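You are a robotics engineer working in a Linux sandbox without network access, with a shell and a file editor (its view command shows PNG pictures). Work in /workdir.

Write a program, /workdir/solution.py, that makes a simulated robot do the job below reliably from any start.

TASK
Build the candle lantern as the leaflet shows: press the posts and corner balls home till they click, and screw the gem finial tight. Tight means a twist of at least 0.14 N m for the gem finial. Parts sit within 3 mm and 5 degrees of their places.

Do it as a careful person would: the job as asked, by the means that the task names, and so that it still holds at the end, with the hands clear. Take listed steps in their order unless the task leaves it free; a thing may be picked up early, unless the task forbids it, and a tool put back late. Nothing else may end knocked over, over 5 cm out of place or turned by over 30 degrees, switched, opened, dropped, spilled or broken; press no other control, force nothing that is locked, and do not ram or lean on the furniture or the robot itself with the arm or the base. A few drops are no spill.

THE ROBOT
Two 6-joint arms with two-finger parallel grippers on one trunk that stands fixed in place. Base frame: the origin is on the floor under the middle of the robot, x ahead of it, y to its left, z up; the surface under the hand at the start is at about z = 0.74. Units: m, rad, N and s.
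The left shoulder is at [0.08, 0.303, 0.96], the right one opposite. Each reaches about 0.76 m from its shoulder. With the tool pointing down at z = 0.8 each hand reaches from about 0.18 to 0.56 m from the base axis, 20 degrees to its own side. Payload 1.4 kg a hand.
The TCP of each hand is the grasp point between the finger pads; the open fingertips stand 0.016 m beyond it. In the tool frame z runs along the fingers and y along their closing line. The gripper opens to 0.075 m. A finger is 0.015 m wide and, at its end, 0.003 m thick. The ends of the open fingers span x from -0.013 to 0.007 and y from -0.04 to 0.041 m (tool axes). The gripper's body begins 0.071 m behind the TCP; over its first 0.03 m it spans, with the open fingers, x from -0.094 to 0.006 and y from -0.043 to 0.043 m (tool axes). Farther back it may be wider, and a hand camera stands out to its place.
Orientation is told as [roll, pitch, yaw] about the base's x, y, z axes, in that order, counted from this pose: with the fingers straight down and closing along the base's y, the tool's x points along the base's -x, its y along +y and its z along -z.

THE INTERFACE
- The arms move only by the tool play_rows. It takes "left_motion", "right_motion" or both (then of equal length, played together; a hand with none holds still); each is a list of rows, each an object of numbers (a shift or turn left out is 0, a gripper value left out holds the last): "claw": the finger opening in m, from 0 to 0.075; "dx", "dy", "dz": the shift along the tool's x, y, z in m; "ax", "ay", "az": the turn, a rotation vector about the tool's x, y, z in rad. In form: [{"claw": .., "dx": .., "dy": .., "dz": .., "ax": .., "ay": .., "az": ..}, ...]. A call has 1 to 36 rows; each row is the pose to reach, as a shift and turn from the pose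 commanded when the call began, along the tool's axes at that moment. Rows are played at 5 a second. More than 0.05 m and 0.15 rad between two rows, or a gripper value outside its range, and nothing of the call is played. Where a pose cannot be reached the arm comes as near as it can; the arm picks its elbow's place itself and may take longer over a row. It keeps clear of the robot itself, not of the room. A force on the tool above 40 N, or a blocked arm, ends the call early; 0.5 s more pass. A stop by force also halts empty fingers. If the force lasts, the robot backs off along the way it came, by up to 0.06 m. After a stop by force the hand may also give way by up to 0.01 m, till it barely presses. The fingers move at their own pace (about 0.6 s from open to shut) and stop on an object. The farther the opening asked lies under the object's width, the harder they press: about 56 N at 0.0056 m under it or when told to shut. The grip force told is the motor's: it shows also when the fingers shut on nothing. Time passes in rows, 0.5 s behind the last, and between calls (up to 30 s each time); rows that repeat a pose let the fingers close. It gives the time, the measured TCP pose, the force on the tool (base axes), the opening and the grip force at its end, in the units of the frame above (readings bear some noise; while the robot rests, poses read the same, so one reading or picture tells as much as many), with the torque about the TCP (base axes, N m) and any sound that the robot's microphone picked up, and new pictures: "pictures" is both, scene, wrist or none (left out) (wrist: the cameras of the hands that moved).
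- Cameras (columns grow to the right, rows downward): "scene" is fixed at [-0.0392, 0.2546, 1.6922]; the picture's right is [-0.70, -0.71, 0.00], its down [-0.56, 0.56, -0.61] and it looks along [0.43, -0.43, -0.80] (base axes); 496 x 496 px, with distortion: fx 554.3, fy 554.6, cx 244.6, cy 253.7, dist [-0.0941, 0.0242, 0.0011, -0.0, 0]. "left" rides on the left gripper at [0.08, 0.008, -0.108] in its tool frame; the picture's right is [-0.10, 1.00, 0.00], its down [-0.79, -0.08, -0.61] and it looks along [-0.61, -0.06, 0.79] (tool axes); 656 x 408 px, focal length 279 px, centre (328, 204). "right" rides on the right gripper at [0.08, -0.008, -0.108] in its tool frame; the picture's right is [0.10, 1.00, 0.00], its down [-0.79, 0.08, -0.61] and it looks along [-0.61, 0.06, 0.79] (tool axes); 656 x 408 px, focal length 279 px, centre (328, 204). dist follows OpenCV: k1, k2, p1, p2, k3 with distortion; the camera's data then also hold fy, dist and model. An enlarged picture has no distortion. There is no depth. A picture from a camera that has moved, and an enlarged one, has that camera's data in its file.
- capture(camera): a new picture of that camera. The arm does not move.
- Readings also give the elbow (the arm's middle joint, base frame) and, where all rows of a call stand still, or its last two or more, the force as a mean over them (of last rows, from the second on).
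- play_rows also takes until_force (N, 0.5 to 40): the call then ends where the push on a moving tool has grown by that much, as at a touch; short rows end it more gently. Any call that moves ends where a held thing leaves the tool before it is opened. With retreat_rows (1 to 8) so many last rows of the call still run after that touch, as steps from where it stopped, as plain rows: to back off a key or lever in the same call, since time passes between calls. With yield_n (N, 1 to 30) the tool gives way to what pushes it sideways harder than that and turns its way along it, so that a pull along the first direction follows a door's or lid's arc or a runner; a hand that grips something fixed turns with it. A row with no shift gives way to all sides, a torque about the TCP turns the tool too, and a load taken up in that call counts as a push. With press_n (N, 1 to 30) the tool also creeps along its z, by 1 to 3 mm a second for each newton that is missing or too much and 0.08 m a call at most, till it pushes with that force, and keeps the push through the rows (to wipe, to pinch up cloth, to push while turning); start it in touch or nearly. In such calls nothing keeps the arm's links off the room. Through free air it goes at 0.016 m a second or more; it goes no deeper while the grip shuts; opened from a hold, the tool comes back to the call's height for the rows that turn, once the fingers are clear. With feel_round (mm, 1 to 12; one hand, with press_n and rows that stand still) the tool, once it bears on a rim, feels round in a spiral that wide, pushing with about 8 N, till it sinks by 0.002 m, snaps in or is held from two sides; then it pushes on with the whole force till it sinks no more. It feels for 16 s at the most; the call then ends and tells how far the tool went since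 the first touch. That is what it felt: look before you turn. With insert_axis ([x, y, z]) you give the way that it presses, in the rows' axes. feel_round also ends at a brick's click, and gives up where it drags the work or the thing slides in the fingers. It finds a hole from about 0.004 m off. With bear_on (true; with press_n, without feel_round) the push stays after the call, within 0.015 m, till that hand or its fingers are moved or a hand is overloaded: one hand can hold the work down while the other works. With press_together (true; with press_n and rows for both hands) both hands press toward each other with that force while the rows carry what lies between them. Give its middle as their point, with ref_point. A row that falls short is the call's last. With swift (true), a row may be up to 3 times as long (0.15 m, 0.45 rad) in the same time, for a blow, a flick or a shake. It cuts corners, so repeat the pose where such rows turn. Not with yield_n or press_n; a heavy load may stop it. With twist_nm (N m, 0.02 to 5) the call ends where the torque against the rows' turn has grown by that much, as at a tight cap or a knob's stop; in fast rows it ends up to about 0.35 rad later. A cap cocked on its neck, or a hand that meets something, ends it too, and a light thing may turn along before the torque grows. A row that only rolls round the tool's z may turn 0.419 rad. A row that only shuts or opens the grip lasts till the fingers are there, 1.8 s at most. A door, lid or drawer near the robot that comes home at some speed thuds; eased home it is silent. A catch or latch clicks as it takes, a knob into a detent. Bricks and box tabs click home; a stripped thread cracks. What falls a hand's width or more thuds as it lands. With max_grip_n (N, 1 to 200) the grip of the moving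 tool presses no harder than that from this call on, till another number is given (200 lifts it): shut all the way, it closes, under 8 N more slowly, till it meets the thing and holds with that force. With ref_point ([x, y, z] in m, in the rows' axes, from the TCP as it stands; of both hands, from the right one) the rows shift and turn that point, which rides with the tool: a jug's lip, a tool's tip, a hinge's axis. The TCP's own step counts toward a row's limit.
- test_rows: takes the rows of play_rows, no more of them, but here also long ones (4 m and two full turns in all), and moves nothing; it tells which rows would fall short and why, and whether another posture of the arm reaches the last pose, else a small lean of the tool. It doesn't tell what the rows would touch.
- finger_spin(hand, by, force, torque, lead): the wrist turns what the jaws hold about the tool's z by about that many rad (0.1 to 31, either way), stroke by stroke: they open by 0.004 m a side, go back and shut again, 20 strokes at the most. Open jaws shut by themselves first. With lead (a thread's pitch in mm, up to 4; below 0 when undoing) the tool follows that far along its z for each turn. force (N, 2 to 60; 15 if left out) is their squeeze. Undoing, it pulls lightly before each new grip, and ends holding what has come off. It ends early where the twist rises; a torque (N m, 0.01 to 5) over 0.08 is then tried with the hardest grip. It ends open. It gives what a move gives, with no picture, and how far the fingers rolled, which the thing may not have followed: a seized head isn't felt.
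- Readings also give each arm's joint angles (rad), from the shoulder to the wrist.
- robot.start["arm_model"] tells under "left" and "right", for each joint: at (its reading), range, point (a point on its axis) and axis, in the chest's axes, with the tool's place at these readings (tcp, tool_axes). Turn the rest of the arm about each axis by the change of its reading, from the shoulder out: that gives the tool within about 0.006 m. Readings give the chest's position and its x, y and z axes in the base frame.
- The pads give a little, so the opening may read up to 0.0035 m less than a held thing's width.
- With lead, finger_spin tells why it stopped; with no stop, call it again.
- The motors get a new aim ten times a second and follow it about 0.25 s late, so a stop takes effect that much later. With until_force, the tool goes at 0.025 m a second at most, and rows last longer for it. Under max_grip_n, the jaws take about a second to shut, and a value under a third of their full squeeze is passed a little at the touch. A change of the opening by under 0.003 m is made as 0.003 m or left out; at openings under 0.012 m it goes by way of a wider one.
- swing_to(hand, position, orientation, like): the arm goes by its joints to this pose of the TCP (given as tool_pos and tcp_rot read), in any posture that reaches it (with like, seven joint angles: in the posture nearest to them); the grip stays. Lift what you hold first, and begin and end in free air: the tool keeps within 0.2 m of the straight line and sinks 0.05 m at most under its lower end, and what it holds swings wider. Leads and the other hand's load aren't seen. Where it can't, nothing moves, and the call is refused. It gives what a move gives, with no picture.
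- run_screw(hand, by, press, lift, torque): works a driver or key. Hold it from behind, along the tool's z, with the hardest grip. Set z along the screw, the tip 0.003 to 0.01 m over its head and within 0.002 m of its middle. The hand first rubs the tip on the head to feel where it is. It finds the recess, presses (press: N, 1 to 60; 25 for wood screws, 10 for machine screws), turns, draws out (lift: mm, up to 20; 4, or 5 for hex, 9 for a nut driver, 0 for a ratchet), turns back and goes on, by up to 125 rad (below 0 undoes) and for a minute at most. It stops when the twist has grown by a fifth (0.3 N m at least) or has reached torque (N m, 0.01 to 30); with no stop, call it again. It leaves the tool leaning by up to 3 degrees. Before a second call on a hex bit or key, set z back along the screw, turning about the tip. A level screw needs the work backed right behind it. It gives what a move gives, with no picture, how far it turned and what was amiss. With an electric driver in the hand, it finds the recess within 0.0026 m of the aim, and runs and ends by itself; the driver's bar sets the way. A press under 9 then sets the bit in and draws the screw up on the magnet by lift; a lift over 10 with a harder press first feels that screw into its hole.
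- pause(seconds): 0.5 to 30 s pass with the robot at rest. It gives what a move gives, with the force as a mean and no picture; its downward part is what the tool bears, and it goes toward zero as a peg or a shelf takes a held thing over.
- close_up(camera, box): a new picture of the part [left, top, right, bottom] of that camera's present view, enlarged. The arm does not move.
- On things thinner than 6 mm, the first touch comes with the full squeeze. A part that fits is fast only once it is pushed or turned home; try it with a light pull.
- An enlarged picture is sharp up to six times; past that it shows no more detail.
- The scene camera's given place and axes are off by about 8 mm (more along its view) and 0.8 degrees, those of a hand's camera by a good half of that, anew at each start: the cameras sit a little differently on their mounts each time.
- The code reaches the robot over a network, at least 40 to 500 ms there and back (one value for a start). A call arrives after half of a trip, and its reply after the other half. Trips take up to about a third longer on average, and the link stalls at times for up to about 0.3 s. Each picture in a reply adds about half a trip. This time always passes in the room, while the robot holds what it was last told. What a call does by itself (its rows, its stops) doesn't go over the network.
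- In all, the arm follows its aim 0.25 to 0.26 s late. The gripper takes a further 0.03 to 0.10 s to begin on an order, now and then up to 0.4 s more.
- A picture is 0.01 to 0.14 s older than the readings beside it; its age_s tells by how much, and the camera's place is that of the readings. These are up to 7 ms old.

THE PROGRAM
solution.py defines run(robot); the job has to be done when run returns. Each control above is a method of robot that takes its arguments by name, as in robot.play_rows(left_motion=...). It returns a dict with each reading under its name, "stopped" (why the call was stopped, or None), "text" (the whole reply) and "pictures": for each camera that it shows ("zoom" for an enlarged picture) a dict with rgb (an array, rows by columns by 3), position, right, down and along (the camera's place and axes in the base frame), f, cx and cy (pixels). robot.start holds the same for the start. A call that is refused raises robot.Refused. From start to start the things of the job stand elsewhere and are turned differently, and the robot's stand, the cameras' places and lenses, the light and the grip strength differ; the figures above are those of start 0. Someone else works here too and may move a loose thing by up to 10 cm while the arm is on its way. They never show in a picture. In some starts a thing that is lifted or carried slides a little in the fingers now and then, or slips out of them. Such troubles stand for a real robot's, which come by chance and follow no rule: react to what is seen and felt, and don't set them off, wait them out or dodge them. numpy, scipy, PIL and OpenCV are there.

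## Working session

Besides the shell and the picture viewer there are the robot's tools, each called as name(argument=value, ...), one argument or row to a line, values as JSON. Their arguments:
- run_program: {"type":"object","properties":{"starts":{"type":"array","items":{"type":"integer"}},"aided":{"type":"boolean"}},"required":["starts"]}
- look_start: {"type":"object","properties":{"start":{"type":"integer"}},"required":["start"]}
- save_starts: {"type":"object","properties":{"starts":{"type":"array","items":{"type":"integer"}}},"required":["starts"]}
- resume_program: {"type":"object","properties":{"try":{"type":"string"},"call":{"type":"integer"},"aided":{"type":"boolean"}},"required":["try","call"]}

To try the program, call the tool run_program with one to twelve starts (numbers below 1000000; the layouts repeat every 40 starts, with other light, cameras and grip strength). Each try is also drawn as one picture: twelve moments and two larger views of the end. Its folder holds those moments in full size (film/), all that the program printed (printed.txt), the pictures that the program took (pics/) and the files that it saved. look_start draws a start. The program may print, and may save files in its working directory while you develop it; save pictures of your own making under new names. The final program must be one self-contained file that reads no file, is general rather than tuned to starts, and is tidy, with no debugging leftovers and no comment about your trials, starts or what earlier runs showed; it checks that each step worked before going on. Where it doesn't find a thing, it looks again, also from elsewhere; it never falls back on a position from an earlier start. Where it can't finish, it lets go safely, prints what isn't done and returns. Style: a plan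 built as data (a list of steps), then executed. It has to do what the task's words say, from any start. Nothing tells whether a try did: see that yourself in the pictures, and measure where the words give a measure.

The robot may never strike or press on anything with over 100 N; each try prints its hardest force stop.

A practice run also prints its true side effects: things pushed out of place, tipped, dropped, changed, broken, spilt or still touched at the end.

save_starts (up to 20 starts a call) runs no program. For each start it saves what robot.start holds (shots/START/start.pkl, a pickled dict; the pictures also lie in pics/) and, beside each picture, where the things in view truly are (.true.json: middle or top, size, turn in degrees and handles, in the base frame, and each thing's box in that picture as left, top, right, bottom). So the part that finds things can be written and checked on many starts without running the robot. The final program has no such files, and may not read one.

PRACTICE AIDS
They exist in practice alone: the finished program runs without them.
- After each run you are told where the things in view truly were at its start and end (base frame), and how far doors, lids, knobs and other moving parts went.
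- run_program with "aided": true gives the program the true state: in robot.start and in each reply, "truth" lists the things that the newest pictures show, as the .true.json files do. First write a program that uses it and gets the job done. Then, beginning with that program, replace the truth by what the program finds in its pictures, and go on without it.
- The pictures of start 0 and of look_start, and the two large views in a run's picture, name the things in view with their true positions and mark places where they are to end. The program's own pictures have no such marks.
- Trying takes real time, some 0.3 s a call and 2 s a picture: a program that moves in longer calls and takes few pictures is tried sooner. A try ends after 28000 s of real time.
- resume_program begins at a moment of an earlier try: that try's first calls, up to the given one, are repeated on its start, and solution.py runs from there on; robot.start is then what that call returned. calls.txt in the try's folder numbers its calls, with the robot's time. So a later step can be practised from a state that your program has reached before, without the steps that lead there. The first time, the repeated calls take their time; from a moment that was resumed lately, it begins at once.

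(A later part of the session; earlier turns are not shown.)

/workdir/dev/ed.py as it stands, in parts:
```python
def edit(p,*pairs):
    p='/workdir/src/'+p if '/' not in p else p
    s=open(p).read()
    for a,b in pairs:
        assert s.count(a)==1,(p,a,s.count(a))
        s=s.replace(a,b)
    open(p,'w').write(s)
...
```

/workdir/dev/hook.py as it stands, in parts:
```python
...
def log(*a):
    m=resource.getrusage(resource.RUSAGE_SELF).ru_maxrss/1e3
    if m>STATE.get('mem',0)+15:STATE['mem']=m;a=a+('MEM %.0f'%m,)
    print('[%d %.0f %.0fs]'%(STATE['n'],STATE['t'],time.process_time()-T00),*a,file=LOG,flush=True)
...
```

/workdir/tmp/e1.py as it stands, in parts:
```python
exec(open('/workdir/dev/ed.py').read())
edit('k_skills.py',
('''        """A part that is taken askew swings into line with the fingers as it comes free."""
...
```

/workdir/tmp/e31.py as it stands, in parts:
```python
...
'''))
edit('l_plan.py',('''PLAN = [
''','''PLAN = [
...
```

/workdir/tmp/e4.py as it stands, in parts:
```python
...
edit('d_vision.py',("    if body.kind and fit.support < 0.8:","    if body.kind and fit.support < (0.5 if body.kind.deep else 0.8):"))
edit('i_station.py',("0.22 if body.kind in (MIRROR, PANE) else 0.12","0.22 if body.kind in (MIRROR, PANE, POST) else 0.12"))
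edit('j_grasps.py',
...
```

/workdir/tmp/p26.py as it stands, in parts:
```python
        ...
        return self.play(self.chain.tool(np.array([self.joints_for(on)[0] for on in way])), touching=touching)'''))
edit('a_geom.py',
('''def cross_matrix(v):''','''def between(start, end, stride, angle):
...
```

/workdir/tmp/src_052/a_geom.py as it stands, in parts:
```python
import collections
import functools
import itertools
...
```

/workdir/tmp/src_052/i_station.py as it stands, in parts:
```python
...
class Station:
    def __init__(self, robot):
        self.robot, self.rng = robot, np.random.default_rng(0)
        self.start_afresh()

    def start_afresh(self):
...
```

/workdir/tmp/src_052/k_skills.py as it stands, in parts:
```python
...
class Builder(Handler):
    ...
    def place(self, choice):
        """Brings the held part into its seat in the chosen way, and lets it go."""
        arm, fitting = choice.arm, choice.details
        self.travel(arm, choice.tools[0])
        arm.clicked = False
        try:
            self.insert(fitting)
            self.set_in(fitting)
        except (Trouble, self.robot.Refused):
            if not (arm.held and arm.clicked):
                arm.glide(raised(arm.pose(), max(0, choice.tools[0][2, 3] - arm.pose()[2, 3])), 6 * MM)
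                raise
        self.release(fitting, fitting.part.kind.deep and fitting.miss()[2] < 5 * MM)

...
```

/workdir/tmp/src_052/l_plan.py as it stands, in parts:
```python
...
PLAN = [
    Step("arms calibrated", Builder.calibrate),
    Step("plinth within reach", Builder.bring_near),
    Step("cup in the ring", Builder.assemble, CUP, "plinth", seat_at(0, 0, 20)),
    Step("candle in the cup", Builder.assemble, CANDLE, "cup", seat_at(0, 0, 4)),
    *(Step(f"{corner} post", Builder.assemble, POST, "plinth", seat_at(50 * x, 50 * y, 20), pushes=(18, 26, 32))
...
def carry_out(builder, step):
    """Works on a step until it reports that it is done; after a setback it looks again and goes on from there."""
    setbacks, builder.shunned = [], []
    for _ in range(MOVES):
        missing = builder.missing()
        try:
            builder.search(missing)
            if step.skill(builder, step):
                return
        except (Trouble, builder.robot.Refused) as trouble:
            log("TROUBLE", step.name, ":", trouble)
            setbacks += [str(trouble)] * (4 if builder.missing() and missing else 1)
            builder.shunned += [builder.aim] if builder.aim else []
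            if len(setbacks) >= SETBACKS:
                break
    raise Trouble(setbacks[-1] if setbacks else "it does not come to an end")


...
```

```bash
cd /workdir; python - <<'E'
exec(open('/workdir/dev/ed.py').read())
edit('a_geom.py',('import collections\n','''"""Builds the candle lantern with two arms.

The hand cameras find the parts by fitting their known shapes to the pictures. Every fit goes into one running estimate
of where the parts are and of how the arms truly stand. PLAN, at the end, lists the steps of the leaflet; each is worked
on until it is seen, heard or felt to be done.
"""
import collections
'''))
edit('l_plan.py',
('''        except (Trouble, builder.robot.Refused) as trouble:
            log("TROUBLE"''','''        except builder.setbacks as trouble:
            log("TROUBLE"'''),
('''        except (Trouble, builder.robot.Refused) as trouble:
            print(''','''        except builder.setbacks as trouble:
            print('''))
edit('k_skills.py',("        except (Trouble, self.robot.Refused):\n","        except self.setbacks:\n"))
edit('i_station.py',("""        self.robot, self.rng = robot, np.random.default_rng(0)
""","""        self.robot, self.rng = robot, np.random.default_rng(0)
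        self.setbacks = Trouble, robot.Refused, ValueError      # the last where an estimate breaks down
"""))
E
grep -n "setbacks" src/*.py; grep -n "Refused" dev/m2.py dev/hook.py; cat dev/m2.py
```

```text
src/i_station.py:39:        self.setbacks = Trouble, robot.Refused, ValueError      # the last where an estimate breaks down
src/k_skills.py:432:        except self.setbacks:
src/l_plan.py:39:    setbacks, builder.shunned = [], []
src/l_plan.py:46:        except builder.setbacks as trouble:
src/l_plan.py:48:            setbacks += [str(trouble)] * (4 if builder.missing() and missing else 1)
src/l_plan.py:50:            if len(setbacks) >= SETBACKS:
src/l_plan.py:52:    raise Trouble(setbacks[-1] if setbacks else "it does not come to an end")
src/l_plan.py:62:        except builder.setbacks as trouble:
dev/hook.py:20:    def __init__(s,r):s.r=r;s.start=r.start;s.Refused=r.Refused
RESUME=None;UPTO=99
def FIX(S):pass
def run(robot):
    spy=Spy(robot);S=None;troubles=[]
    global log
    log0=log
    def log(*a):
        log0(*a)
        if a[0]=='TROUBLE':troubles.append('%d %s'%(STATE['n'],str(a[3])[:48].replace('the ','')))
    try:
        if RESUME:
            S=restore(spy,RESUME if isinstance(RESUME,str) else RESUME(robot));FIX(S)
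        else:
            S=Builder(spy);S.done=0
        STATE['S']=S
        while S.done<min(UPTO,len(PLAN)):
            step=PLAN[S.done];checkpoint(S,step.name)
            carry_out(S,step);S.done+=1
        checkpoint(S,'end')
    except Trouble as e:print('STOP',step.name,e)
    except Cap:print('CAP',step.name)
    except Exception:log(traceback.format_exc());print(traceback.format_exc()[-500:])
    STATE['cap']=STATE['n']+200
    try:report(S);withdraw(S)
    except (Exception,Cap):log(traceback.format_exc());print(traceback.format_exc()[-300:])
    print('calls',STATE['n'],'done',S.done,'; '.join(troubles)[:400])
```

```bash
cd /workdir && grep -n "setbacks" src/*.py && cat src/l_plan.py && cat dev/final.py
```

```text
src/i_station.py:39:        self.setbacks = Trouble, robot.Refused, ValueError      # the last where an estimate breaks down
src/k_skills.py:432:        except self.setbacks:
src/l_plan.py:39:    setbacks, builder.shunned = [], []
src/l_plan.py:46:        except builder.setbacks as trouble:
src/l_plan.py:48:            setbacks += [str(trouble)] * (4 if builder.missing() and missing else 1)
src/l_plan.py:50:            if len(setbacks) >= SETBACKS:
src/l_plan.py:52:    raise Trouble(setbacks[-1] if setbacks else "it does not come to an end")
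src/l_plan.py:62:        except builder.setbacks as trouble:


# ---------------------------------------------------------------------------
# The plan
# ---------------------------------------------------------------------------

Step = collections.namedtuple("Step", "name skill kind mate seat within pushes guide", defaults=(None, None, None, MM, (), None))


def seat_at(x, y, z, quarter=0):
    return pose(np.array([x, y, z]) * MM, QUARTERS[quarter])


FAR_TO_NEAR = {"far left": (1, 1), "far right": (1, -1), "near left": (-1, 1), "near right": (-1, -1)}
PLAN = [
    Step("arms calibrated", Builder.calibrate),
    Step("plinth within reach", Builder.bring_near),
    Step("cup in the ring", Builder.assemble, CUP, "plinth", seat_at(0, 0, 20)),
    Step("candle in the cup", Builder.assemble, CANDLE, "cup", seat_at(0, 0, 4)),
    *(Step(f"{corner} post", Builder.assemble, POST, "plinth", seat_at(50 * x, 50 * y, 20), pushes=(18, 26, 32))
      for corner, (x, y) in FAR_TO_NEAR.items()),
    Step("mirror pane at the back", Builder.assemble, MIRROR, "plinth", seat_at(50, 0, 20, 1), guide=POST),
    Step("left lattice pane", Builder.assemble, PANE, "plinth", seat_at(0, 50, 20), guide=POST),
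    Step("right lattice pane", Builder.assemble, PANE, "plinth", seat_at(0, -50, 20), guide=POST),
    Step("front lattice pane", Builder.assemble, PANE, "plinth", seat_at(-50, 0, 20, 1), guide=POST),
    Step("top frame", Builder.assemble, FRAME, "plinth", seat_at(0, 0, 120), guide=POST),
    *(Step(f"{corner} ball", Builder.assemble, BALL, "frame", seat_at(53 * x, 53 * y, 22.3), pushes=(12, 20, 28))
      for corner, (x, y) in FAR_TO_NEAR.items()),
    Step("roof", Builder.assemble, ROOF, "frame", seat_at(0, 0, 14.3)),
    Step("gem finial on its stud", Builder.assemble, FINIAL, "roof", raised(seat_at(0, 0, 37.5), THREAD), 0.7 * MM),
    Step("gem finial screwed tight", Builder.tighten, FINIAL, "roof", seat_at(0, 0, 37.5), 0.7 * MM),
]
HIGH_SEATS = [(step.kind, step.seat) for step in PLAN if step.kind in (MIRROR, PANE)] + [(FINIAL, seat_at(0, 0, 178))]
MOVES, SETBACKS = 70, 12    # the most that one step may take


def carry_out(builder, step):
    """Works on a step until it reports that it is done; after a setback it looks again and goes on from there."""
    setbacks, builder.shunned = [], []
    for _ in range(MOVES):
        missing = builder.missing()
        try:
            builder.search(missing)
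            if step.skill(builder, step):
                return
        except builder.setbacks as trouble:
            log("TROUBLE", step.name, ":", trouble)
            setbacks += [str(trouble)] * (4 if builder.missing() and missing else 1)
            builder.shunned += [builder.aim] if builder.aim else []
            if len(setbacks) >= SETBACKS:
                break
    raise Trouble(setbacks[-1] if setbacks else "it does not come to an end")


def withdraw(builder):
    """Puts down what the hands hold and takes them away from the work."""
    for arm in builder.arms * 2:
        try:
            if arm.held:
                builder.put_down(arm)
            builder.park(arm)
        except builder.setbacks as trouble:
            print(f"While clearing the {arm.name} hand: {trouble}.")


def run(robot):
    builder = Builder(robot)
    left = list(PLAN)
    try:
        while left:
            carry_out(builder, left[0])
            left.pop(0)
    except Trouble as trouble:
        print(f"Stopped at '{left[0].name}': {trouble}.")
    withdraw(builder)
    print("Not done: " + "; ".join(step.name for step in left) + "." if left else "The lantern is built.")
# final.py: solution.py from the modules, without the development lines
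import glob,re,ast,sys
text=''.join(open(f).read() for f in sorted(glob.glob('/workdir/src/*.py')))
text=''.join(l for l in text.splitlines(True) if not re.match(r'\s*log\(',l) and not l.rstrip().endswith('#dev'))
tree=ast.parse(text)
out=sys.argv[1] if len(sys.argv)>1 else '/workdir/solution.py'
open(out,'w').write(text)
names={n.id for n in ast.walk(tree) if isinstance(n,ast.Name) and isinstance(n.ctx,ast.Load)}|{n.attr for n in ast.walk(tree) if isinstance(n,ast.Attribute) and isinstance(n.ctx,ast.Load)}
assert 'log' not in names and 'U' not in names
for n in ast.walk(tree):
    if isinstance(n,(ast.FunctionDef,ast.ClassDef)) and n.name not in names and n.name not in('run','__init__'):print('unused def',n.name)
    if isinstance(n,ast.Attribute) and isinstance(n.ctx,ast.Store) and n.attr not in names:print('unused attr',n.attr,n.lineno)
    if isinstance(n,ast.FunctionDef):
        loads={m.id for m in ast.walk(n) if isinstance(m,ast.Name) and isinstance(m.ctx,ast.Load)}
        for v in {m.id for m in ast.walk(n) if isinstance(m,ast.Name) and isinstance(m.ctx,ast.Store)}|{a.arg for a in n.args.args}:
            if v not in loads and v not in('_','self'):print('unused local',n.name,v)
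for n in tree.body:
    if isinstance(n,ast.Assign):
        for m in ast.walk(n.targets[0]):
            if isinstance(m,ast.Name) and m.id not in names:print('unused global',m.id)
print(len(text.splitlines()),'lines; longest',max(map(len,text.splitlines())),'; over 130:',sum(len(l)>130 for l in text.splitlines()))
```

```bash
cd /workdir && sed -i 's/self\.setbacks = Trouble/self.troubles = Trouble/; ' src/i_station.py && sed -i 's/except self\.setbacks:/except self.troubles:/' src/k_skills.py && sed -i 's/except builder\.setbacks as/except builder.troubles as/' src/l_plan.py && grep -n "troubles" src/*.py && diff -r src tmp/src_052; python dev/final.py && python -c "import solution; print(len(solution.PLAN))" && head -40 solution.py
```

```text
src/i_station.py:39:        self.troubles = Trouble, robot.Refused, ValueError      # the last where an estimate breaks down
src/k_skills.py:432:        except self.troubles:
src/l_plan.py:46:        except builder.troubles as trouble:
src/l_plan.py:62:        except builder.troubles as trouble:
diff -r src/a_geom.py tmp/src_052/a_geom.py
1,6d0
< """Builds the candle lantern with two arms.
< 
< The hand cameras find the parts by fitting their known shapes to the pictures. Every fit goes into one running estimate
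< of where the parts are and of how the arms truly stand. PLAN, at the end, lists the steps of the leaflet; each is worked
< on until it is seen, heard or felt to be done.
< """
diff -r src/i_station.py tmp/src_052/i_station.py
39d38
<         self.troubles = Trouble, robot.Refused, ValueError      # the last where an estimate breaks down
diff -r src/k_skills.py tmp/src_052/k_skills.py
432c432
<         except self.troubles:
---
>         except (Trouble, self.robot.Refused):
diff -r src/l_plan.py tmp/src_052/l_plan.py
46c46
<         except builder.troubles as trouble:
---
>         except (Trouble, builder.robot.Refused) as trouble:
62c62
<         except builder.troubles as trouble:
---
>         except (Trouble, builder.robot.Refused) as trouble:
unused local calibrate step
unused local bring_near step
2606 lines; longest 130 ; over 130: 0
20
"""Builds the candle lantern with two arms.

The hand cameras find the parts by fitting their known shapes to the pictures. Every fit goes into one running estimate
of where the parts are and of how the arms truly stand. PLAN, at the end, lists the steps of the leaflet; each is worked
on until it is seen, heard or felt to be done.
"""
import collections
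import functools
import itertools
import math
import re

import cv2
import numpy as np
from scipy.linalg import block_diag
from scipy.sparse.csgraph import dijkstra
from scipy.spatial import ConvexHull
from scipy.spatial.transform import Rotation

# ---------------------------------------------------------------------------
# Poses
# ---------------------------------------------------------------------------

MM = 0.001
DEG = math.pi / 180
UP = np.array([0.0, 0.0, 1.0])
FINGERS_DOWN = np.diag([-1.0, 1.0, -1.0])


def unit(v):
    v = np.asarray(v, float)
    return v / np.maximum(np.linalg.norm(v, axis=-1, keepdims=True), 1e-12)


def turn(vector):
    return cv2.Rodrigues(np.asarray(vector, float))[0]


def turn_of(R):
    return Rotation.from_matrix(R).as_rotvec()
```

```bash
cd /workdir && cp -r src tmp/src_053 && cp solution.py tmp/solution_053.py && df -h /workdir | tail -1
```

```text
/dev/vda        252G   54G   28G  67% /
```

run_program(
  starts=[30,31,32,33,34,35,36,37,38,39],
)

```text
start 30: the program ran to its end; ended at 1214 s after 766 calls; force stops 0; side effects: none; picture: runs/053_start30/film.png
truly, at the start (base frame, m): lantern plinth middle [0.483, 0.028, 0.753], turned -131.0 degrees; mirror pane middle [0.379, 0.316, 0.797], turned -88.0 degrees; lattice pane middle [0.447, 0.318, 0.797], turned -88.0 degrees; lattice pane middle [0.515, 0.321, 0.797], turned -88.0 degrees; lattice pane middle [0.583, 0.323, 0.797], turned -88.0 degrees; candle cup middle [0.381, -0.135, 0.76], turned 54.0 degrees; battery candle middle [0.379, -0.323, 0.781], turned -163.0 degrees; top frame middle [0.558, -0.165, 0.759], turned -89.0 degrees; lantern roof middle [0.591, -0.302, 0.774], turned -89.0 degrees; grooved post middle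 [0.385, 0.196, 0.808], turned -88.0 degrees; grooved post middle [0.453, 0.198, 0.808], turned -88.0 degrees; grooved post middle [0.521, 0.201, 0.808], turned -88.0 degrees; grooved post middle [0.589, 0.203, 0.808], turned -88.0 degrees; gem finial middle [0.492, -0.35, 0.76], turned -124.0 degrees; corner ball middle [0.385, -0.265, 0.758], turned 82.0 degrees; corner ball middle [0.415, -0.194, 0.758], turned 3.0 degrees
truly, at the end (base frame, m): lantern plinth middle [0.443, -0.124, 0.756], turned -162.0 degrees; mirror pane middle [0.356, -0.431, 0.746], turned 45.0 degrees; lattice pane middle [0.447, 0.318, 0.797], turned -88.0 degrees; lattice pane middle [0.515, 0.321, 0.797], turned -88.0 degrees; lattice pane middle [0.583, 0.323, 0.797], turned -88.0 degrees; candle cup middle [0.442, -0.122, 0.775], turned -6.0 degrees; battery candle middle [0.442, -0.121, 0.8], turned 19.0 degrees; top frame middle [0.55, -0.241, 0.759], turned -72.0 degrees; lantern roof middle [0.621, -0.362, 0.774], turned -72.0 degrees; grooved post middle [0.505, -0.154, 0.813], turned -163.0 degrees; grooved post middle [0.41, -0.184, 0.813], turned -162.0 degrees; grooved post middle [0.475, -0.059, 0.808], turned 17.0 degrees; grooved post middle [0.379, -0.089, 0.808], turned -162.0 degrees; gem finial middle [0.54, -0.436, 0.76], turned -108.0 degrees; corner ball middle [0.412, -0.384, 0.758], turned 98.0 degrees; corner ball middle [0.422, -0.308, 0.758], turned 20.0 degrees
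Stopped at 'mirror pane at the back': cannot find the plinth.
While clearing the right hand: the mirror is not where it should be.
Not done: mirror pane at the back; left lattice pane; right lattice pane; front lattice pane; top frame; far left ball; far right ball; near left ball; near right ball; roof; gem finial on its stud; gem finial screwed tight.

start 31: the program ran to its end; ended at 1304 s after 1214 calls; force stops 0; side effects: none; picture: runs/053_start31/film.png
truly, at the start (base frame, m): lantern plinth middle [0.451, -0.161, 0.753], turned -36.0 degrees; mirror pane middle [0.334, 0.134, 0.797], turned -90.0 degrees; lattice pane middle [0.402, 0.134, 0.797], turned -90.0 degrees; lattice pane middle [0.47, 0.133, 0.797], turned -90.0 degrees; lattice pane middle [0.538, 0.133, 0.797], turned -90.0 degrees; candle cup middle [0.344, -0.35, 0.76], turned -91.0 degrees; battery candle middle [0.373, -0.418, 0.781], turned 6.0 degrees; top frame middle [0.493, -0.384, 0.759], turned -91.0 degrees; lantern roof middle [0.525, -0.59, 0.772], turned 95.0 degrees; grooved post middle [0.335, 0.014, 0.808], turned -90.0 degrees; grooved post middle [0.403, 0.014, 0.808], turned -90.0 degrees; grooved post middle [0.471, 0.013, 0.808], turned -90.0 degrees; grooved post middle [0.539, 0.013, 0.808], turned -90.0 degrees; gem finial middle [0.334, -0.54, 0.76], turned -91.0 degrees; corner ball middle [0.492, -0.509, 0.758], turned 92.0 degrees; corner ball middle [0.352, -0.483, 0.758], turned -75.0 degrees
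truly, at the end (base frame, m): lantern plinth middle [0.365, -0.181, 0.753], turned -62.0 degrees; mirror pane middle [0.409, -0.157, 0.809], turned 118.0 degrees; lattice pane middle [0.342, -0.136, 0.809], turned -152.0 degrees; lattice pane middle [0.32, -0.204, 0.809], turned -62.0 degrees; top frame middle [0.365, -0.18, 0.871], turned -63.0 degrees; lantern roof middle [0.365, -0.181, 0.895], turned -153.0 degrees; grooved post middle [0.385, -0.113, 0.808], turned 118.0 degrees; grooved post middle [0.432, -0.201, 0.808], turned -152.0 degrees; grooved post middle [0.297, -0.16, 0.808], turned -153.0 degrees; grooved post middle [0.344, -0.248, 0.808], turned -63.0 degrees; gem finial middle [0.365, -0.181, 0.924], turned 145.0 degrees; corner ball middle [0.293, -0.158, 0.885], turned 151.0 degrees; corner ball middle [0.387, -0.109, 0.885], turned -29.0 degrees; corner ball middle [0.342, -0.252, 0.885], turned 57.0 degrees; corner ball middle [0.436, -0.203, 0.885], turned 25.0 degrees; roof board middle [0.447, -0.437, 0.758], turned -91.0 degrees
The lantern is built.

start 32: the program ran to its end; ended at 1556 s after 1280 calls; force stops 0; side effects: none; picture: runs/053_start32/film.png
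truly, at the start (base frame, m): lantern plinth middle [0.306, -0.172, 0.753], turned -23.0 degrees; mirror pane middle [0.255, 0.11, 0.797], turned -83.0 degrees; lattice pane middle [0.322, 0.118, 0.797], turned -83.0 degrees; lattice pane middle [0.39, 0.126, 0.797], turned -83.0 degrees; lattice pane middle [0.457, 0.134, 0.797], turned -83.0 degrees; candle cup middle [0.257, -0.316, 0.76], turned -173.0 degrees; battery candle middle [0.287, -0.412, 0.781], turned -45.0 degrees; top frame middle [0.403, -0.375, 0.759], turned -90.0 degrees; lantern roof middle [0.454, -0.624, 0.766], turned -84.0 degrees; grooved post middle [0.271, -0.009, 0.808], turned -83.0 degrees; grooved post middle [0.338, -0.001, 0.808], turned -83.0 degrees; grooved post middle [0.406, 0.007, 0.808], turned -83.0 degrees; grooved post middle [0.473, 0.016, 0.808], turned -83.0 degrees; gem finial middle [0.414, -0.479, 0.76], turned 71.0 degrees; corner ball middle [0.313, -0.506, 0.758], turned 135.0 degrees; corner ball middle [0.349, -0.571, 0.75], turned 47.0 degrees
truly, at the end (base frame, m): lantern plinth middle [0.307, -0.171, 0.753], turned -23.0 degrees; lattice pane middle [0.326, -0.124, 0.809], turned 157.0 degrees; lattice pane middle [0.26, -0.152, 0.809], turned -113.0 degrees; candle cup middle [0.306, -0.17, 0.772], turned -180.0 degrees; battery candle middle [0.305, -0.17, 0.797], turned -113.0 degrees; top frame middle [0.307, -0.171, 0.871], turned 66.0 degrees; lantern roof middle [0.306, -0.171, 0.895], turned -24.0 degrees; grooved post middle [0.372, -0.144, 0.808], turned 157.0 degrees; grooved post middle [0.28, -0.105, 0.808], turned -112.0 degrees; grooved post middle [0.241, -0.197, 0.808], turned -22.0 degrees; gem finial middle [0.306, -0.171,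 0.924], turned 138.0 degrees; corner ball middle [0.237, -0.198, 0.885], turned -82.0 degrees; corner ball middle [0.376, -0.144, 0.885], turned 62.0 degrees; corner ball middle [0.334, -0.241, 0.885], turned 49.0 degrees; corner ball middle [0.279, -0.101, 0.885], turned -60.0 degrees; roof board middle [0.358, -0.43, 0.758], turned -90.0 degrees
The lantern is built.

start 33: the program ran to its end; ended at 1975 s after 1317 calls; force stops 0; side effects: none; picture: runs/053_start33/film.png
truly, at the start (base frame, m): lantern plinth middle [0.386, -0.205, 0.753], turned -123.0 degrees; mirror pane middle [0.272, 0.089, 0.797], turned -93.0 degrees; lattice pane middle [0.34, 0.086, 0.797], turned -93.0 degrees; lattice pane middle [0.407, 0.082, 0.797], turned -93.0 degrees; lattice pane middle [0.475, 0.079, 0.797], turned -93.0 degrees; candle cup middle [0.32, -0.377, 0.76], turned -177.0 degrees; battery candle middle [0.303, -0.475, 0.781], turned -90.0 degrees; top frame middle [0.453, -0.425, 0.759], turned -90.0 degrees; lantern roof middle [0.507, -0.633, 0.771], turned -6.0 degrees; grooved post middle [0.267, -0.031, 0.808], turned -93.0 degrees; grooved post middle [0.335, -0.034, 0.808], turned -93.0 degrees; grooved post middle [0.403, -0.037, 0.808], turned -93.0 degrees; grooved post middle [0.471, -0.041, 0.808], turned -93.0 degrees; gem finial middle [0.304, -0.647, 0.753], turned -40.0 degrees; corner ball middle [0.247, -0.596, 0.752], turned 144.0 degrees; corner ball middle [0.393, -0.65, 0.749], turned 32.0 degrees
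truly, at the end (base frame, m): lantern plinth middle [0.387, -0.204, 0.753], turned -123.0 degrees; mirror pane middle [0.429, -0.23, 0.809], turned -123.0 degrees; lattice pane middle [0.413, -0.162, 0.809], turned 148.0 degrees; lattice pane middle [0.359, -0.245, 0.809], turned 147.0 degrees; lattice pane middle [0.345, -0.177, 0.809], turned -123.0 degrees; candle cup middle [0.386, -0.203, 0.772], turned -55.0 degrees; battery candle middle [0.385, -0.204, 0.797], turned 158.0 degrees; top frame middle [0.387, -0.204, 0.871], turned -34.0 degrees; lantern roof middle [0.387, -0.205, 0.895], turned 57.0 degrees; grooved post middle [0.456, -0.189, 0.808], turned -123.0 degrees; grooved post middle [0.401, -0.273, 0.808], turned 147.0 degrees; grooved post middle [0.372, -0.135, 0.808], turned -123.0 degrees; grooved post middle [0.318, -0.219, 0.808], turned -123.0 degrees; gem finial middle [0.387, -0.205, 0.924], turned 171.0 degrees; corner ball middle [0.372, -0.131, 0.885], turned -78.0 degrees; corner ball middle [0.401, -0.278, 0.885], turned -88.0 degrees
The lantern is built.

start 34: the program ran to its end; ended at 1488 s after 1317 calls; force stops 0; side effects: none; picture: runs/053_start34/film.png
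truly, at the start (base frame, m): lantern plinth middle [0.368, -0.096, 0.753], turned -89.0 degrees; mirror pane middle [0.217, 0.178, 0.797], turned -92.0 degrees; lattice pane middle [0.285, 0.176, 0.797], turned -92.0 degrees; lattice pane middle [0.353, 0.174, 0.797], turned -92.0 degrees; lattice pane middle [0.42, 0.172, 0.797], turned -92.0 degrees; candle cup middle [0.241, -0.315, 0.76], turned -81.0 degrees; battery candle middle [0.266, -0.383, 0.781], turned -85.0 degrees; top frame middle [0.403, -0.273, 0.759], turned 7.0 degrees; lantern roof middle [0.458, -0.538, 0.771], turned 106.0 degrees; grooved post middle [0.215, 0.058, 0.808], turned -92.0 degrees; grooved post middle [0.283, 0.056, 0.808], turned -92.0 degrees; grooved post middle [0.351, 0.054, 0.808], turned -92.0 degrees; grooved post middle [0.418, 0.052, 0.808], turned -92.0 degrees; gem finial middle [0.198, -0.501, 0.752], turned -22.0 degrees; corner ball middle [0.319, -0.387, 0.758], turned 55.0 degrees; corner ball middle [0.376, -0.487, 0.758], turned 65.0 degrees
truly, at the end (base frame, m): lantern plinth middle [0.329, -0.081, 0.753], turned -77.0 degrees; lattice pane middle [0.339, -0.13, 0.809], turned -167.0 degrees; lattice pane middle [0.317, -0.033, 0.809], turned 13.0 degrees; lattice pane middle [0.281, -0.093, 0.809], turned -77.0 degrees; candle cup middle [0.328, -0.081, 0.772], turned -171.0 degrees; battery candle middle [0.328, -0.082, 0.797], turned -62.0 degrees; top frame middle [0.328, -0.081, 0.871], turned 103.0 degrees; lantern roof middle [0.328, -0.081, 0.895], turned 103.0 degrees; grooved post middle [0.389, -0.118, 0.808], turned -77.0 degrees; grooved post middle [0.366, -0.021, 0.808], turned 13.0 degrees; grooved post middle [0.269, -0.043,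 0.808], turned -76.0 degrees; grooved post middle [0.292, -0.141, 0.808], turned -167.0 degrees; gem finial middle [0.328, -0.081, 0.924], turned -138.0 degrees; corner ball middle [0.289, -0.144, 0.885], turned -171.0 degrees; corner ball middle [0.265, -0.041, 0.885], turned 109.0 degrees; corner ball middle [0.392, -0.121, 0.885], turned 96.0 degrees
The lantern is built.

start 35: the program ran to its end; ended at 1940 s after 1351 calls; force stops 0; side effects: none; picture: runs/053_start35/film.png
truly, at the start (base frame, m): lantern plinth middle [0.404, -0.074, 0.753], turned 43.0 degrees; mirror pane middle [0.363, 0.226, 0.797], turned -88.0 degrees; lattice pane middle [0.431, 0.228, 0.797], turned -88.0 degrees; lattice pane middle [0.499, 0.23, 0.797], turned -88.0 degrees; lattice pane middle [0.567, 0.233, 0.797], turned -88.0 degrees; candle cup middle [0.305, -0.235, 0.76], turned -72.0 degrees; battery candle middle [0.348, -0.33, 0.781], turned -89.0 degrees; top frame middle [0.497, -0.277, 0.759], turned -89.0 degrees; lantern roof middle [0.554, -0.472, 0.773], turned -92.0 degrees; grooved post middle [0.368, 0.106, 0.808], turned -88.0 degrees; grooved post middle [0.436, 0.109, 0.808], turned -88.0 degrees; grooved post middle [0.504, 0.111, 0.808], turned -88.0 degrees; grooved post middle [0.572, 0.113, 0.808], turned -88.0 degrees; gem finial middle [0.345, -0.44, 0.76], turned -89.0 degrees; corner ball middle [0.309, -0.39, 0.758], turned -69.0 degrees; corner ball middle [0.404, -0.427, 0.758], turned -149.0 degrees
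truly, at the end (base frame, m): lantern plinth middle [0.343, -0.066, 0.753], turned 17.0 degrees; mirror pane middle [0.391, -0.051, 0.809], turned -73.0 degrees; lattice pane middle [0.327, -0.018, 0.809], turned 17.0 degrees; lattice pane middle [0.357, -0.113, 0.809], turned 17.0 degrees; lattice pane middle [0.295, -0.08, 0.809], turned -73.0 degrees; candle cup middle [0.343, -0.065, 0.772], turned -35.0 degrees; battery candle middle [0.342, -0.065, 0.797], turned -82.0 degrees; top frame middle [0.343, -0.066, 0.871], turned -74.0 degrees; lantern roof middle [0.343, -0.066, 0.895], turned -74.0 degrees; grooved post middle [0.376, -0.003, 0.808], turned 17.0 degrees; grooved post middle [0.405, -0.099, 0.808], turned -163.0 degrees; grooved post middle [0.28, -0.032, 0.808], turned -73.0 degrees; grooved post middle [0.31, -0.128, 0.808], turned -164.0 degrees; gem finial middle [0.343, -0.066, 0.924], turned 39.0 degrees; corner ball middle [0.307, -0.131, 0.885], turned 111.0 degrees; corner ball middle [0.408, -0.102, 0.885], turned 65.0 degrees
The lantern is built.

start 36: the program ran to its end; ended at 1858 s after 1557 calls; force stops 0; side effects: none; picture: runs/053_start36/film.png
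truly, at the start (base frame, m): lantern plinth middle [0.434, -0.167, 0.753], turned -158.0 degrees; mirror pane middle [0.233, 0.122, 0.797], turned -88.0 degrees; lattice pane middle [0.301, 0.124, 0.797], turned -88.0 degrees; lattice pane middle [0.369, 0.126, 0.797], turned -88.0 degrees; lattice pane middle [0.437, 0.129, 0.797], turned -88.0 degrees; candle cup middle [0.245, -0.293, 0.758], turned 157.0 degrees; battery candle middle [0.283, -0.432, 0.781], turned 163.0 degrees; top frame middle [0.403, -0.375, 0.759], turned -90.0 degrees; lantern roof middle [0.433, -0.512, 0.774], turned -90.0 degrees; grooved post middle [0.239, 0.002, 0.808], turned -88.0 degrees; grooved post middle [0.307, 0.004, 0.808], turned -88.0 degrees; grooved post middle [0.375, 0.007, 0.808], turned -88.0 degrees; grooved post middle [0.443, 0.009, 0.808], turned -88.0 degrees; gem finial middle [0.249, -0.608, 0.752], turned 30.0 degrees; corner ball middle [0.251, -0.506, 0.758], turned -28.0 degrees; corner ball middle [0.163, -0.546, 0.75], turned 25.0 degrees
truly, at the end (base frame, m): lantern plinth middle [0.384, -0.185, 0.753], turned -158.0 degrees; mirror pane middle [0.431, -0.166, 0.809], turned -68.0 degrees; lattice pane middle [0.366, -0.139, 0.809], turned -158.0 degrees; lattice pane middle [0.403, -0.232, 0.809], turned -158.0 degrees; lattice pane middle [0.338, -0.204, 0.809], turned 112.0 degrees; candle cup middle [0.384, -0.185, 0.772], turned -174.0 degrees; battery candle middle [0.383, -0.185, 0.797], turned 156.0 degrees; top frame middle [0.383, -0.185, 0.871], turned -158.0 degrees; lantern roof middle [0.383, -0.185, 0.895], turned 111.0 degrees; grooved post middle [0.449, -0.213, 0.808], turned -158.0 degrees; grooved post middle [0.412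, -0.12, 0.808], turned -68.0 degrees; grooved post middle [0.319, -0.157, 0.808], turned -68.0 degrees; grooved post middle [0.357, -0.25, 0.808], turned -69.0 degrees; gem finial middle [0.383, -0.185, 0.924], turned -173.0 degrees; corner ball middle [0.354, -0.253, 0.885], turned 172.0 degrees; corner ball middle [0.315, -0.155, 0.885], turned -146.0 degrees
The lantern is built.

start 37: the program ran to its end; ended at 1429 s after 1297 calls; force stops 0; side effects: none; picture: runs/053_start37/film.png
truly, at the start (base frame, m): lantern plinth middle [0.474, -0.092, 0.753], turned -8.0 degrees; mirror pane middle [0.347, 0.187, 0.797], turned -94.0 degrees; lattice pane middle [0.415, 0.183, 0.797], turned -94.0 degrees; lattice pane middle [0.483, 0.179, 0.797], turned -94.0 degrees; lattice pane middle [0.55, 0.175, 0.797], turned -94.0 degrees; candle cup middle [0.321, -0.302, 0.76], turned 82.0 degrees; battery candle middle [0.353, -0.375, 0.781], turned -90.0 degrees; top frame middle [0.503, -0.325, 0.759], turned -90.0 degrees; lantern roof middle [0.533, -0.462, 0.774], turned -90.0 degrees; grooved post middle [0.341, 0.068, 0.808], turned -94.0 degrees; grooved post middle [0.409, 0.063, 0.808], turned -94.0 degrees; grooved post middle [0.477, 0.059, 0.808], turned -94.0 degrees; grooved post middle [0.545, 0.055, 0.808], turned -94.0 degrees; gem finial middle [0.336, -0.45, 0.76], turned -142.0 degrees; corner ball middle [0.454, -0.439, 0.758], turned 162.0 degrees; corner ball middle [0.403, -0.43, 0.758], turned -90.0 degrees
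truly, at the end (base frame, m): lantern plinth middle [0.338, -0.067, 0.753], turned 16.0 degrees; mirror pane middle [0.385, -0.053, 0.809], turned -74.0 degrees; lattice pane middle [0.324, -0.019, 0.809], turned 16.0 degrees; lattice pane middle [0.351, -0.115, 0.809], turned 16.0 degrees; lattice pane middle [0.289, -0.08, 0.809], turned -73.0 degrees; candle cup middle [0.337, -0.066, 0.772], turned 53.0 degrees; battery candle middle [0.337, -0.066, 0.797], turned -46.0 degrees; top frame middle [0.337, -0.066, 0.871], turned 106.0 degrees; lantern roof middle [0.337, -0.067, 0.895], turned -74.0 degrees; grooved post middle [0.372, -0.005, 0.808], turned 15.0 degrees; grooved post middle [0.399, -0.101, 0.808], turned -163.0 degrees; grooved post middle [0.276, -0.032, 0.808], turned -74.0 degrees; grooved post middle [0.303, -0.128, 0.808], turned -166.0 degrees; gem finial middle [0.337, -0.067, 0.924], turned 43.0 degrees; corner ball middle [0.272, -0.03, 0.885], turned -2.0 degrees; corner ball middle [0.3, -0.132, 0.885], turned 76.0 degrees
The lantern is built.

start 38: the program ran to its end; ended at 396 s after 288 calls; force stops 0; side effects: none; picture: runs/053_start38/film.png
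truly, at the start (base frame, m): lantern plinth middle [0.409, 0.245, 0.753], turned 1.0 degrees; mirror pane middle [0.282, 0.512, 0.797], turned -84.0 degrees; lattice pane middle [0.35, 0.519, 0.797], turned -84.0 degrees; lattice pane middle [0.417, 0.526, 0.797], turned -84.0 degrees; lattice pane middle [0.485, 0.534, 0.797], turned -84.0 degrees; candle cup middle [0.315, 0.092, 0.76], turned -21.0 degrees; battery candle middle [0.269, 0.012, 0.781], turned -12.0 degrees; top frame middle [0.434, 0.083, 0.759], turned -6.0 degrees; lantern roof middle [0.561, -0.212, 0.766], turned 71.0 degrees; grooved post middle [0.297, 0.393, 0.808], turned -84.0 degrees; grooved post middle [0.364, 0.4, 0.808], turned -84.0 degrees; grooved post middle [0.432, 0.407, 0.808], turned -84.0 degrees; grooved post middle [0.499, 0.415, 0.808], turned -84.0 degrees; gem finial middle [0.3, -0.148, 0.76], turned 32.0 degrees; corner ball middle [0.255, 0.07, 0.758], turned -8.0 degrees; corner ball middle [0.368, -0.176, 0.75], turned -3.0 degrees
truly, at the end (base frame, m): lantern plinth middle [0.409, 0.245, 0.753], turned 1.0 degrees; mirror pane middle [0.282, 0.512, 0.797], turned -84.0 degrees; lattice pane middle [0.35, 0.519, 0.797], turned -84.0 degrees; lattice pane middle [0.417, 0.526, 0.797], turned -84.0 degrees; lattice pane middle [0.485, 0.534, 0.797], turned -84.0 degrees; candle cup middle [0.315, 0.092, 0.76], turned -21.0 degrees; battery candle middle [0.269, 0.012, 0.781], turned -12.0 degrees; top frame middle [0.434, 0.083, 0.759], turned -6.0 degrees; grooved post middle [0.297, 0.393, 0.808], turned -84.0 degrees; grooved post middle [0.364, 0.4, 0.808], turned -84.0 degrees; grooved post middle [0.432, 0.407, 0.808], turned -84.0 degrees; grooved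 post middle [0.499, 0.415, 0.808], turned -84.0 degrees; gem finial middle [0.3, -0.148, 0.76], turned 32.0 degrees; corner ball middle [0.255, 0.07, 0.758], turned -8.0 degrees; corner ball middle [0.368, -0.176, 0.75], turned -3.0 degrees; corner ball middle [0.439, -0.084, 0.758], turned -9.0 degrees
Stopped at 'arms calibrated': cannot find the frame, roof.
Not done: arms calibrated; plinth within reach; cup in the ring; candle in the cup; far left post; far right post; near left post; near right post; mirror pane at the back; left lattice pane; right lattice pane; front lattice pane; top frame; far left ball; far right ball; near left ball; near right ball; roof; gem finial on its stud; gem finial screwed tight.

start 39: the program ran to its end; ended at 1874 s after 1319 calls; force stops 0; side effects: none; picture: runs/053_start39/film.png
truly, at the start (base frame, m): lantern plinth middle [0.414, -0.193, 0.753], turned -84.0 degrees; mirror pane middle [0.263, 0.135, 0.797], turned -93.0 degrees; lattice pane middle [0.331, 0.132, 0.797], turned -93.0 degrees; lattice pane middle [0.399, 0.129, 0.797], turned -93.0 degrees; lattice pane middle [0.467, 0.126, 0.797], turned -93.0 degrees; candle cup middle [0.262, -0.32, 0.76], turned 96.0 degrees; battery candle middle [0.311, -0.484, 0.781], turned 88.0 degrees; top frame middle [0.396, -0.385, 0.759], turned -89.0 degrees; lantern roof middle [0.427, -0.521, 0.774], turned -89.0 degrees; grooved post middle [0.26, 0.015, 0.808], turned -93.0 degrees; grooved post middle [0.327, 0.012, 0.808], turned -93.0 degrees; grooved post middle [0.395, 0.009, 0.808], turned -93.0 degrees; grooved post middle [0.463, 0.006, 0.808], turned -93.0 degrees; gem finial middle [0.211, -0.546, 0.76], turned -119.0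 degrees; corner ball middle [0.212, -0.501, 0.758], turned -169.0 degrees; corner ball middle [0.227, -0.378, 0.758], turned -59.0 degrees
truly, at the end (base frame, m): lantern plinth middle [0.41, -0.185, 0.753], turned -86.0 degrees; mirror pane middle [0.46, -0.182, 0.809], turned -86.0 degrees; lattice pane middle [0.406, -0.135, 0.809], turned -176.0 degrees; lattice pane middle [0.414, -0.235, 0.809], turned -176.0 degrees; lattice pane middle [0.36, -0.189, 0.809], turned -86.0 degrees; candle cup middle [0.41, -0.185, 0.772], turned 145.0 degrees; battery candle middle [0.41, -0.185, 0.797], turned 153.0 degrees; top frame middle [0.41, -0.184, 0.871], turned 4.0 degrees; lantern roof middle [0.409, -0.185, 0.895], turned -86.0 degrees; grooved post middle [0.456, -0.131, 0.808], turned -86.0 degrees; grooved post middle [0.463, -0.231, 0.808], turned 94.0 degrees; grooved post middle [0.356, -0.138, 0.808], turned -176.0 degrees; grooved post middle [0.363, -0.238, 0.808], turned -85.0 degrees; gem finial middle [0.409, -0.185, 0.924], turned -103.0 degrees; corner ball middle [0.466, -0.234, 0.885], turned -11.0 degrees; corner ball middle [0.36, -0.241, 0.885], turned 107.0 degrees
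The lantern is built.
```

```bash
cd /workdir && ls runs/053_start30 runs/053_start38 && ls runs/053_start30/pics | wc -l && tail -5 runs/053_start30/calls.txt | cut -c1-200
```

```text
runs/053_start30:
calls.txt
film
film.png
pics
printed.txt
solution.py

runs/053_start38:
calls.txt
film
film.png
pics
printed.txt
solution.py
802
762 1206.0 s play_rows
763 1207.4 s play_rows
764 1209.8 s play_rows
765 1210.1 s close_up
766 1214.2 s play_rows
```

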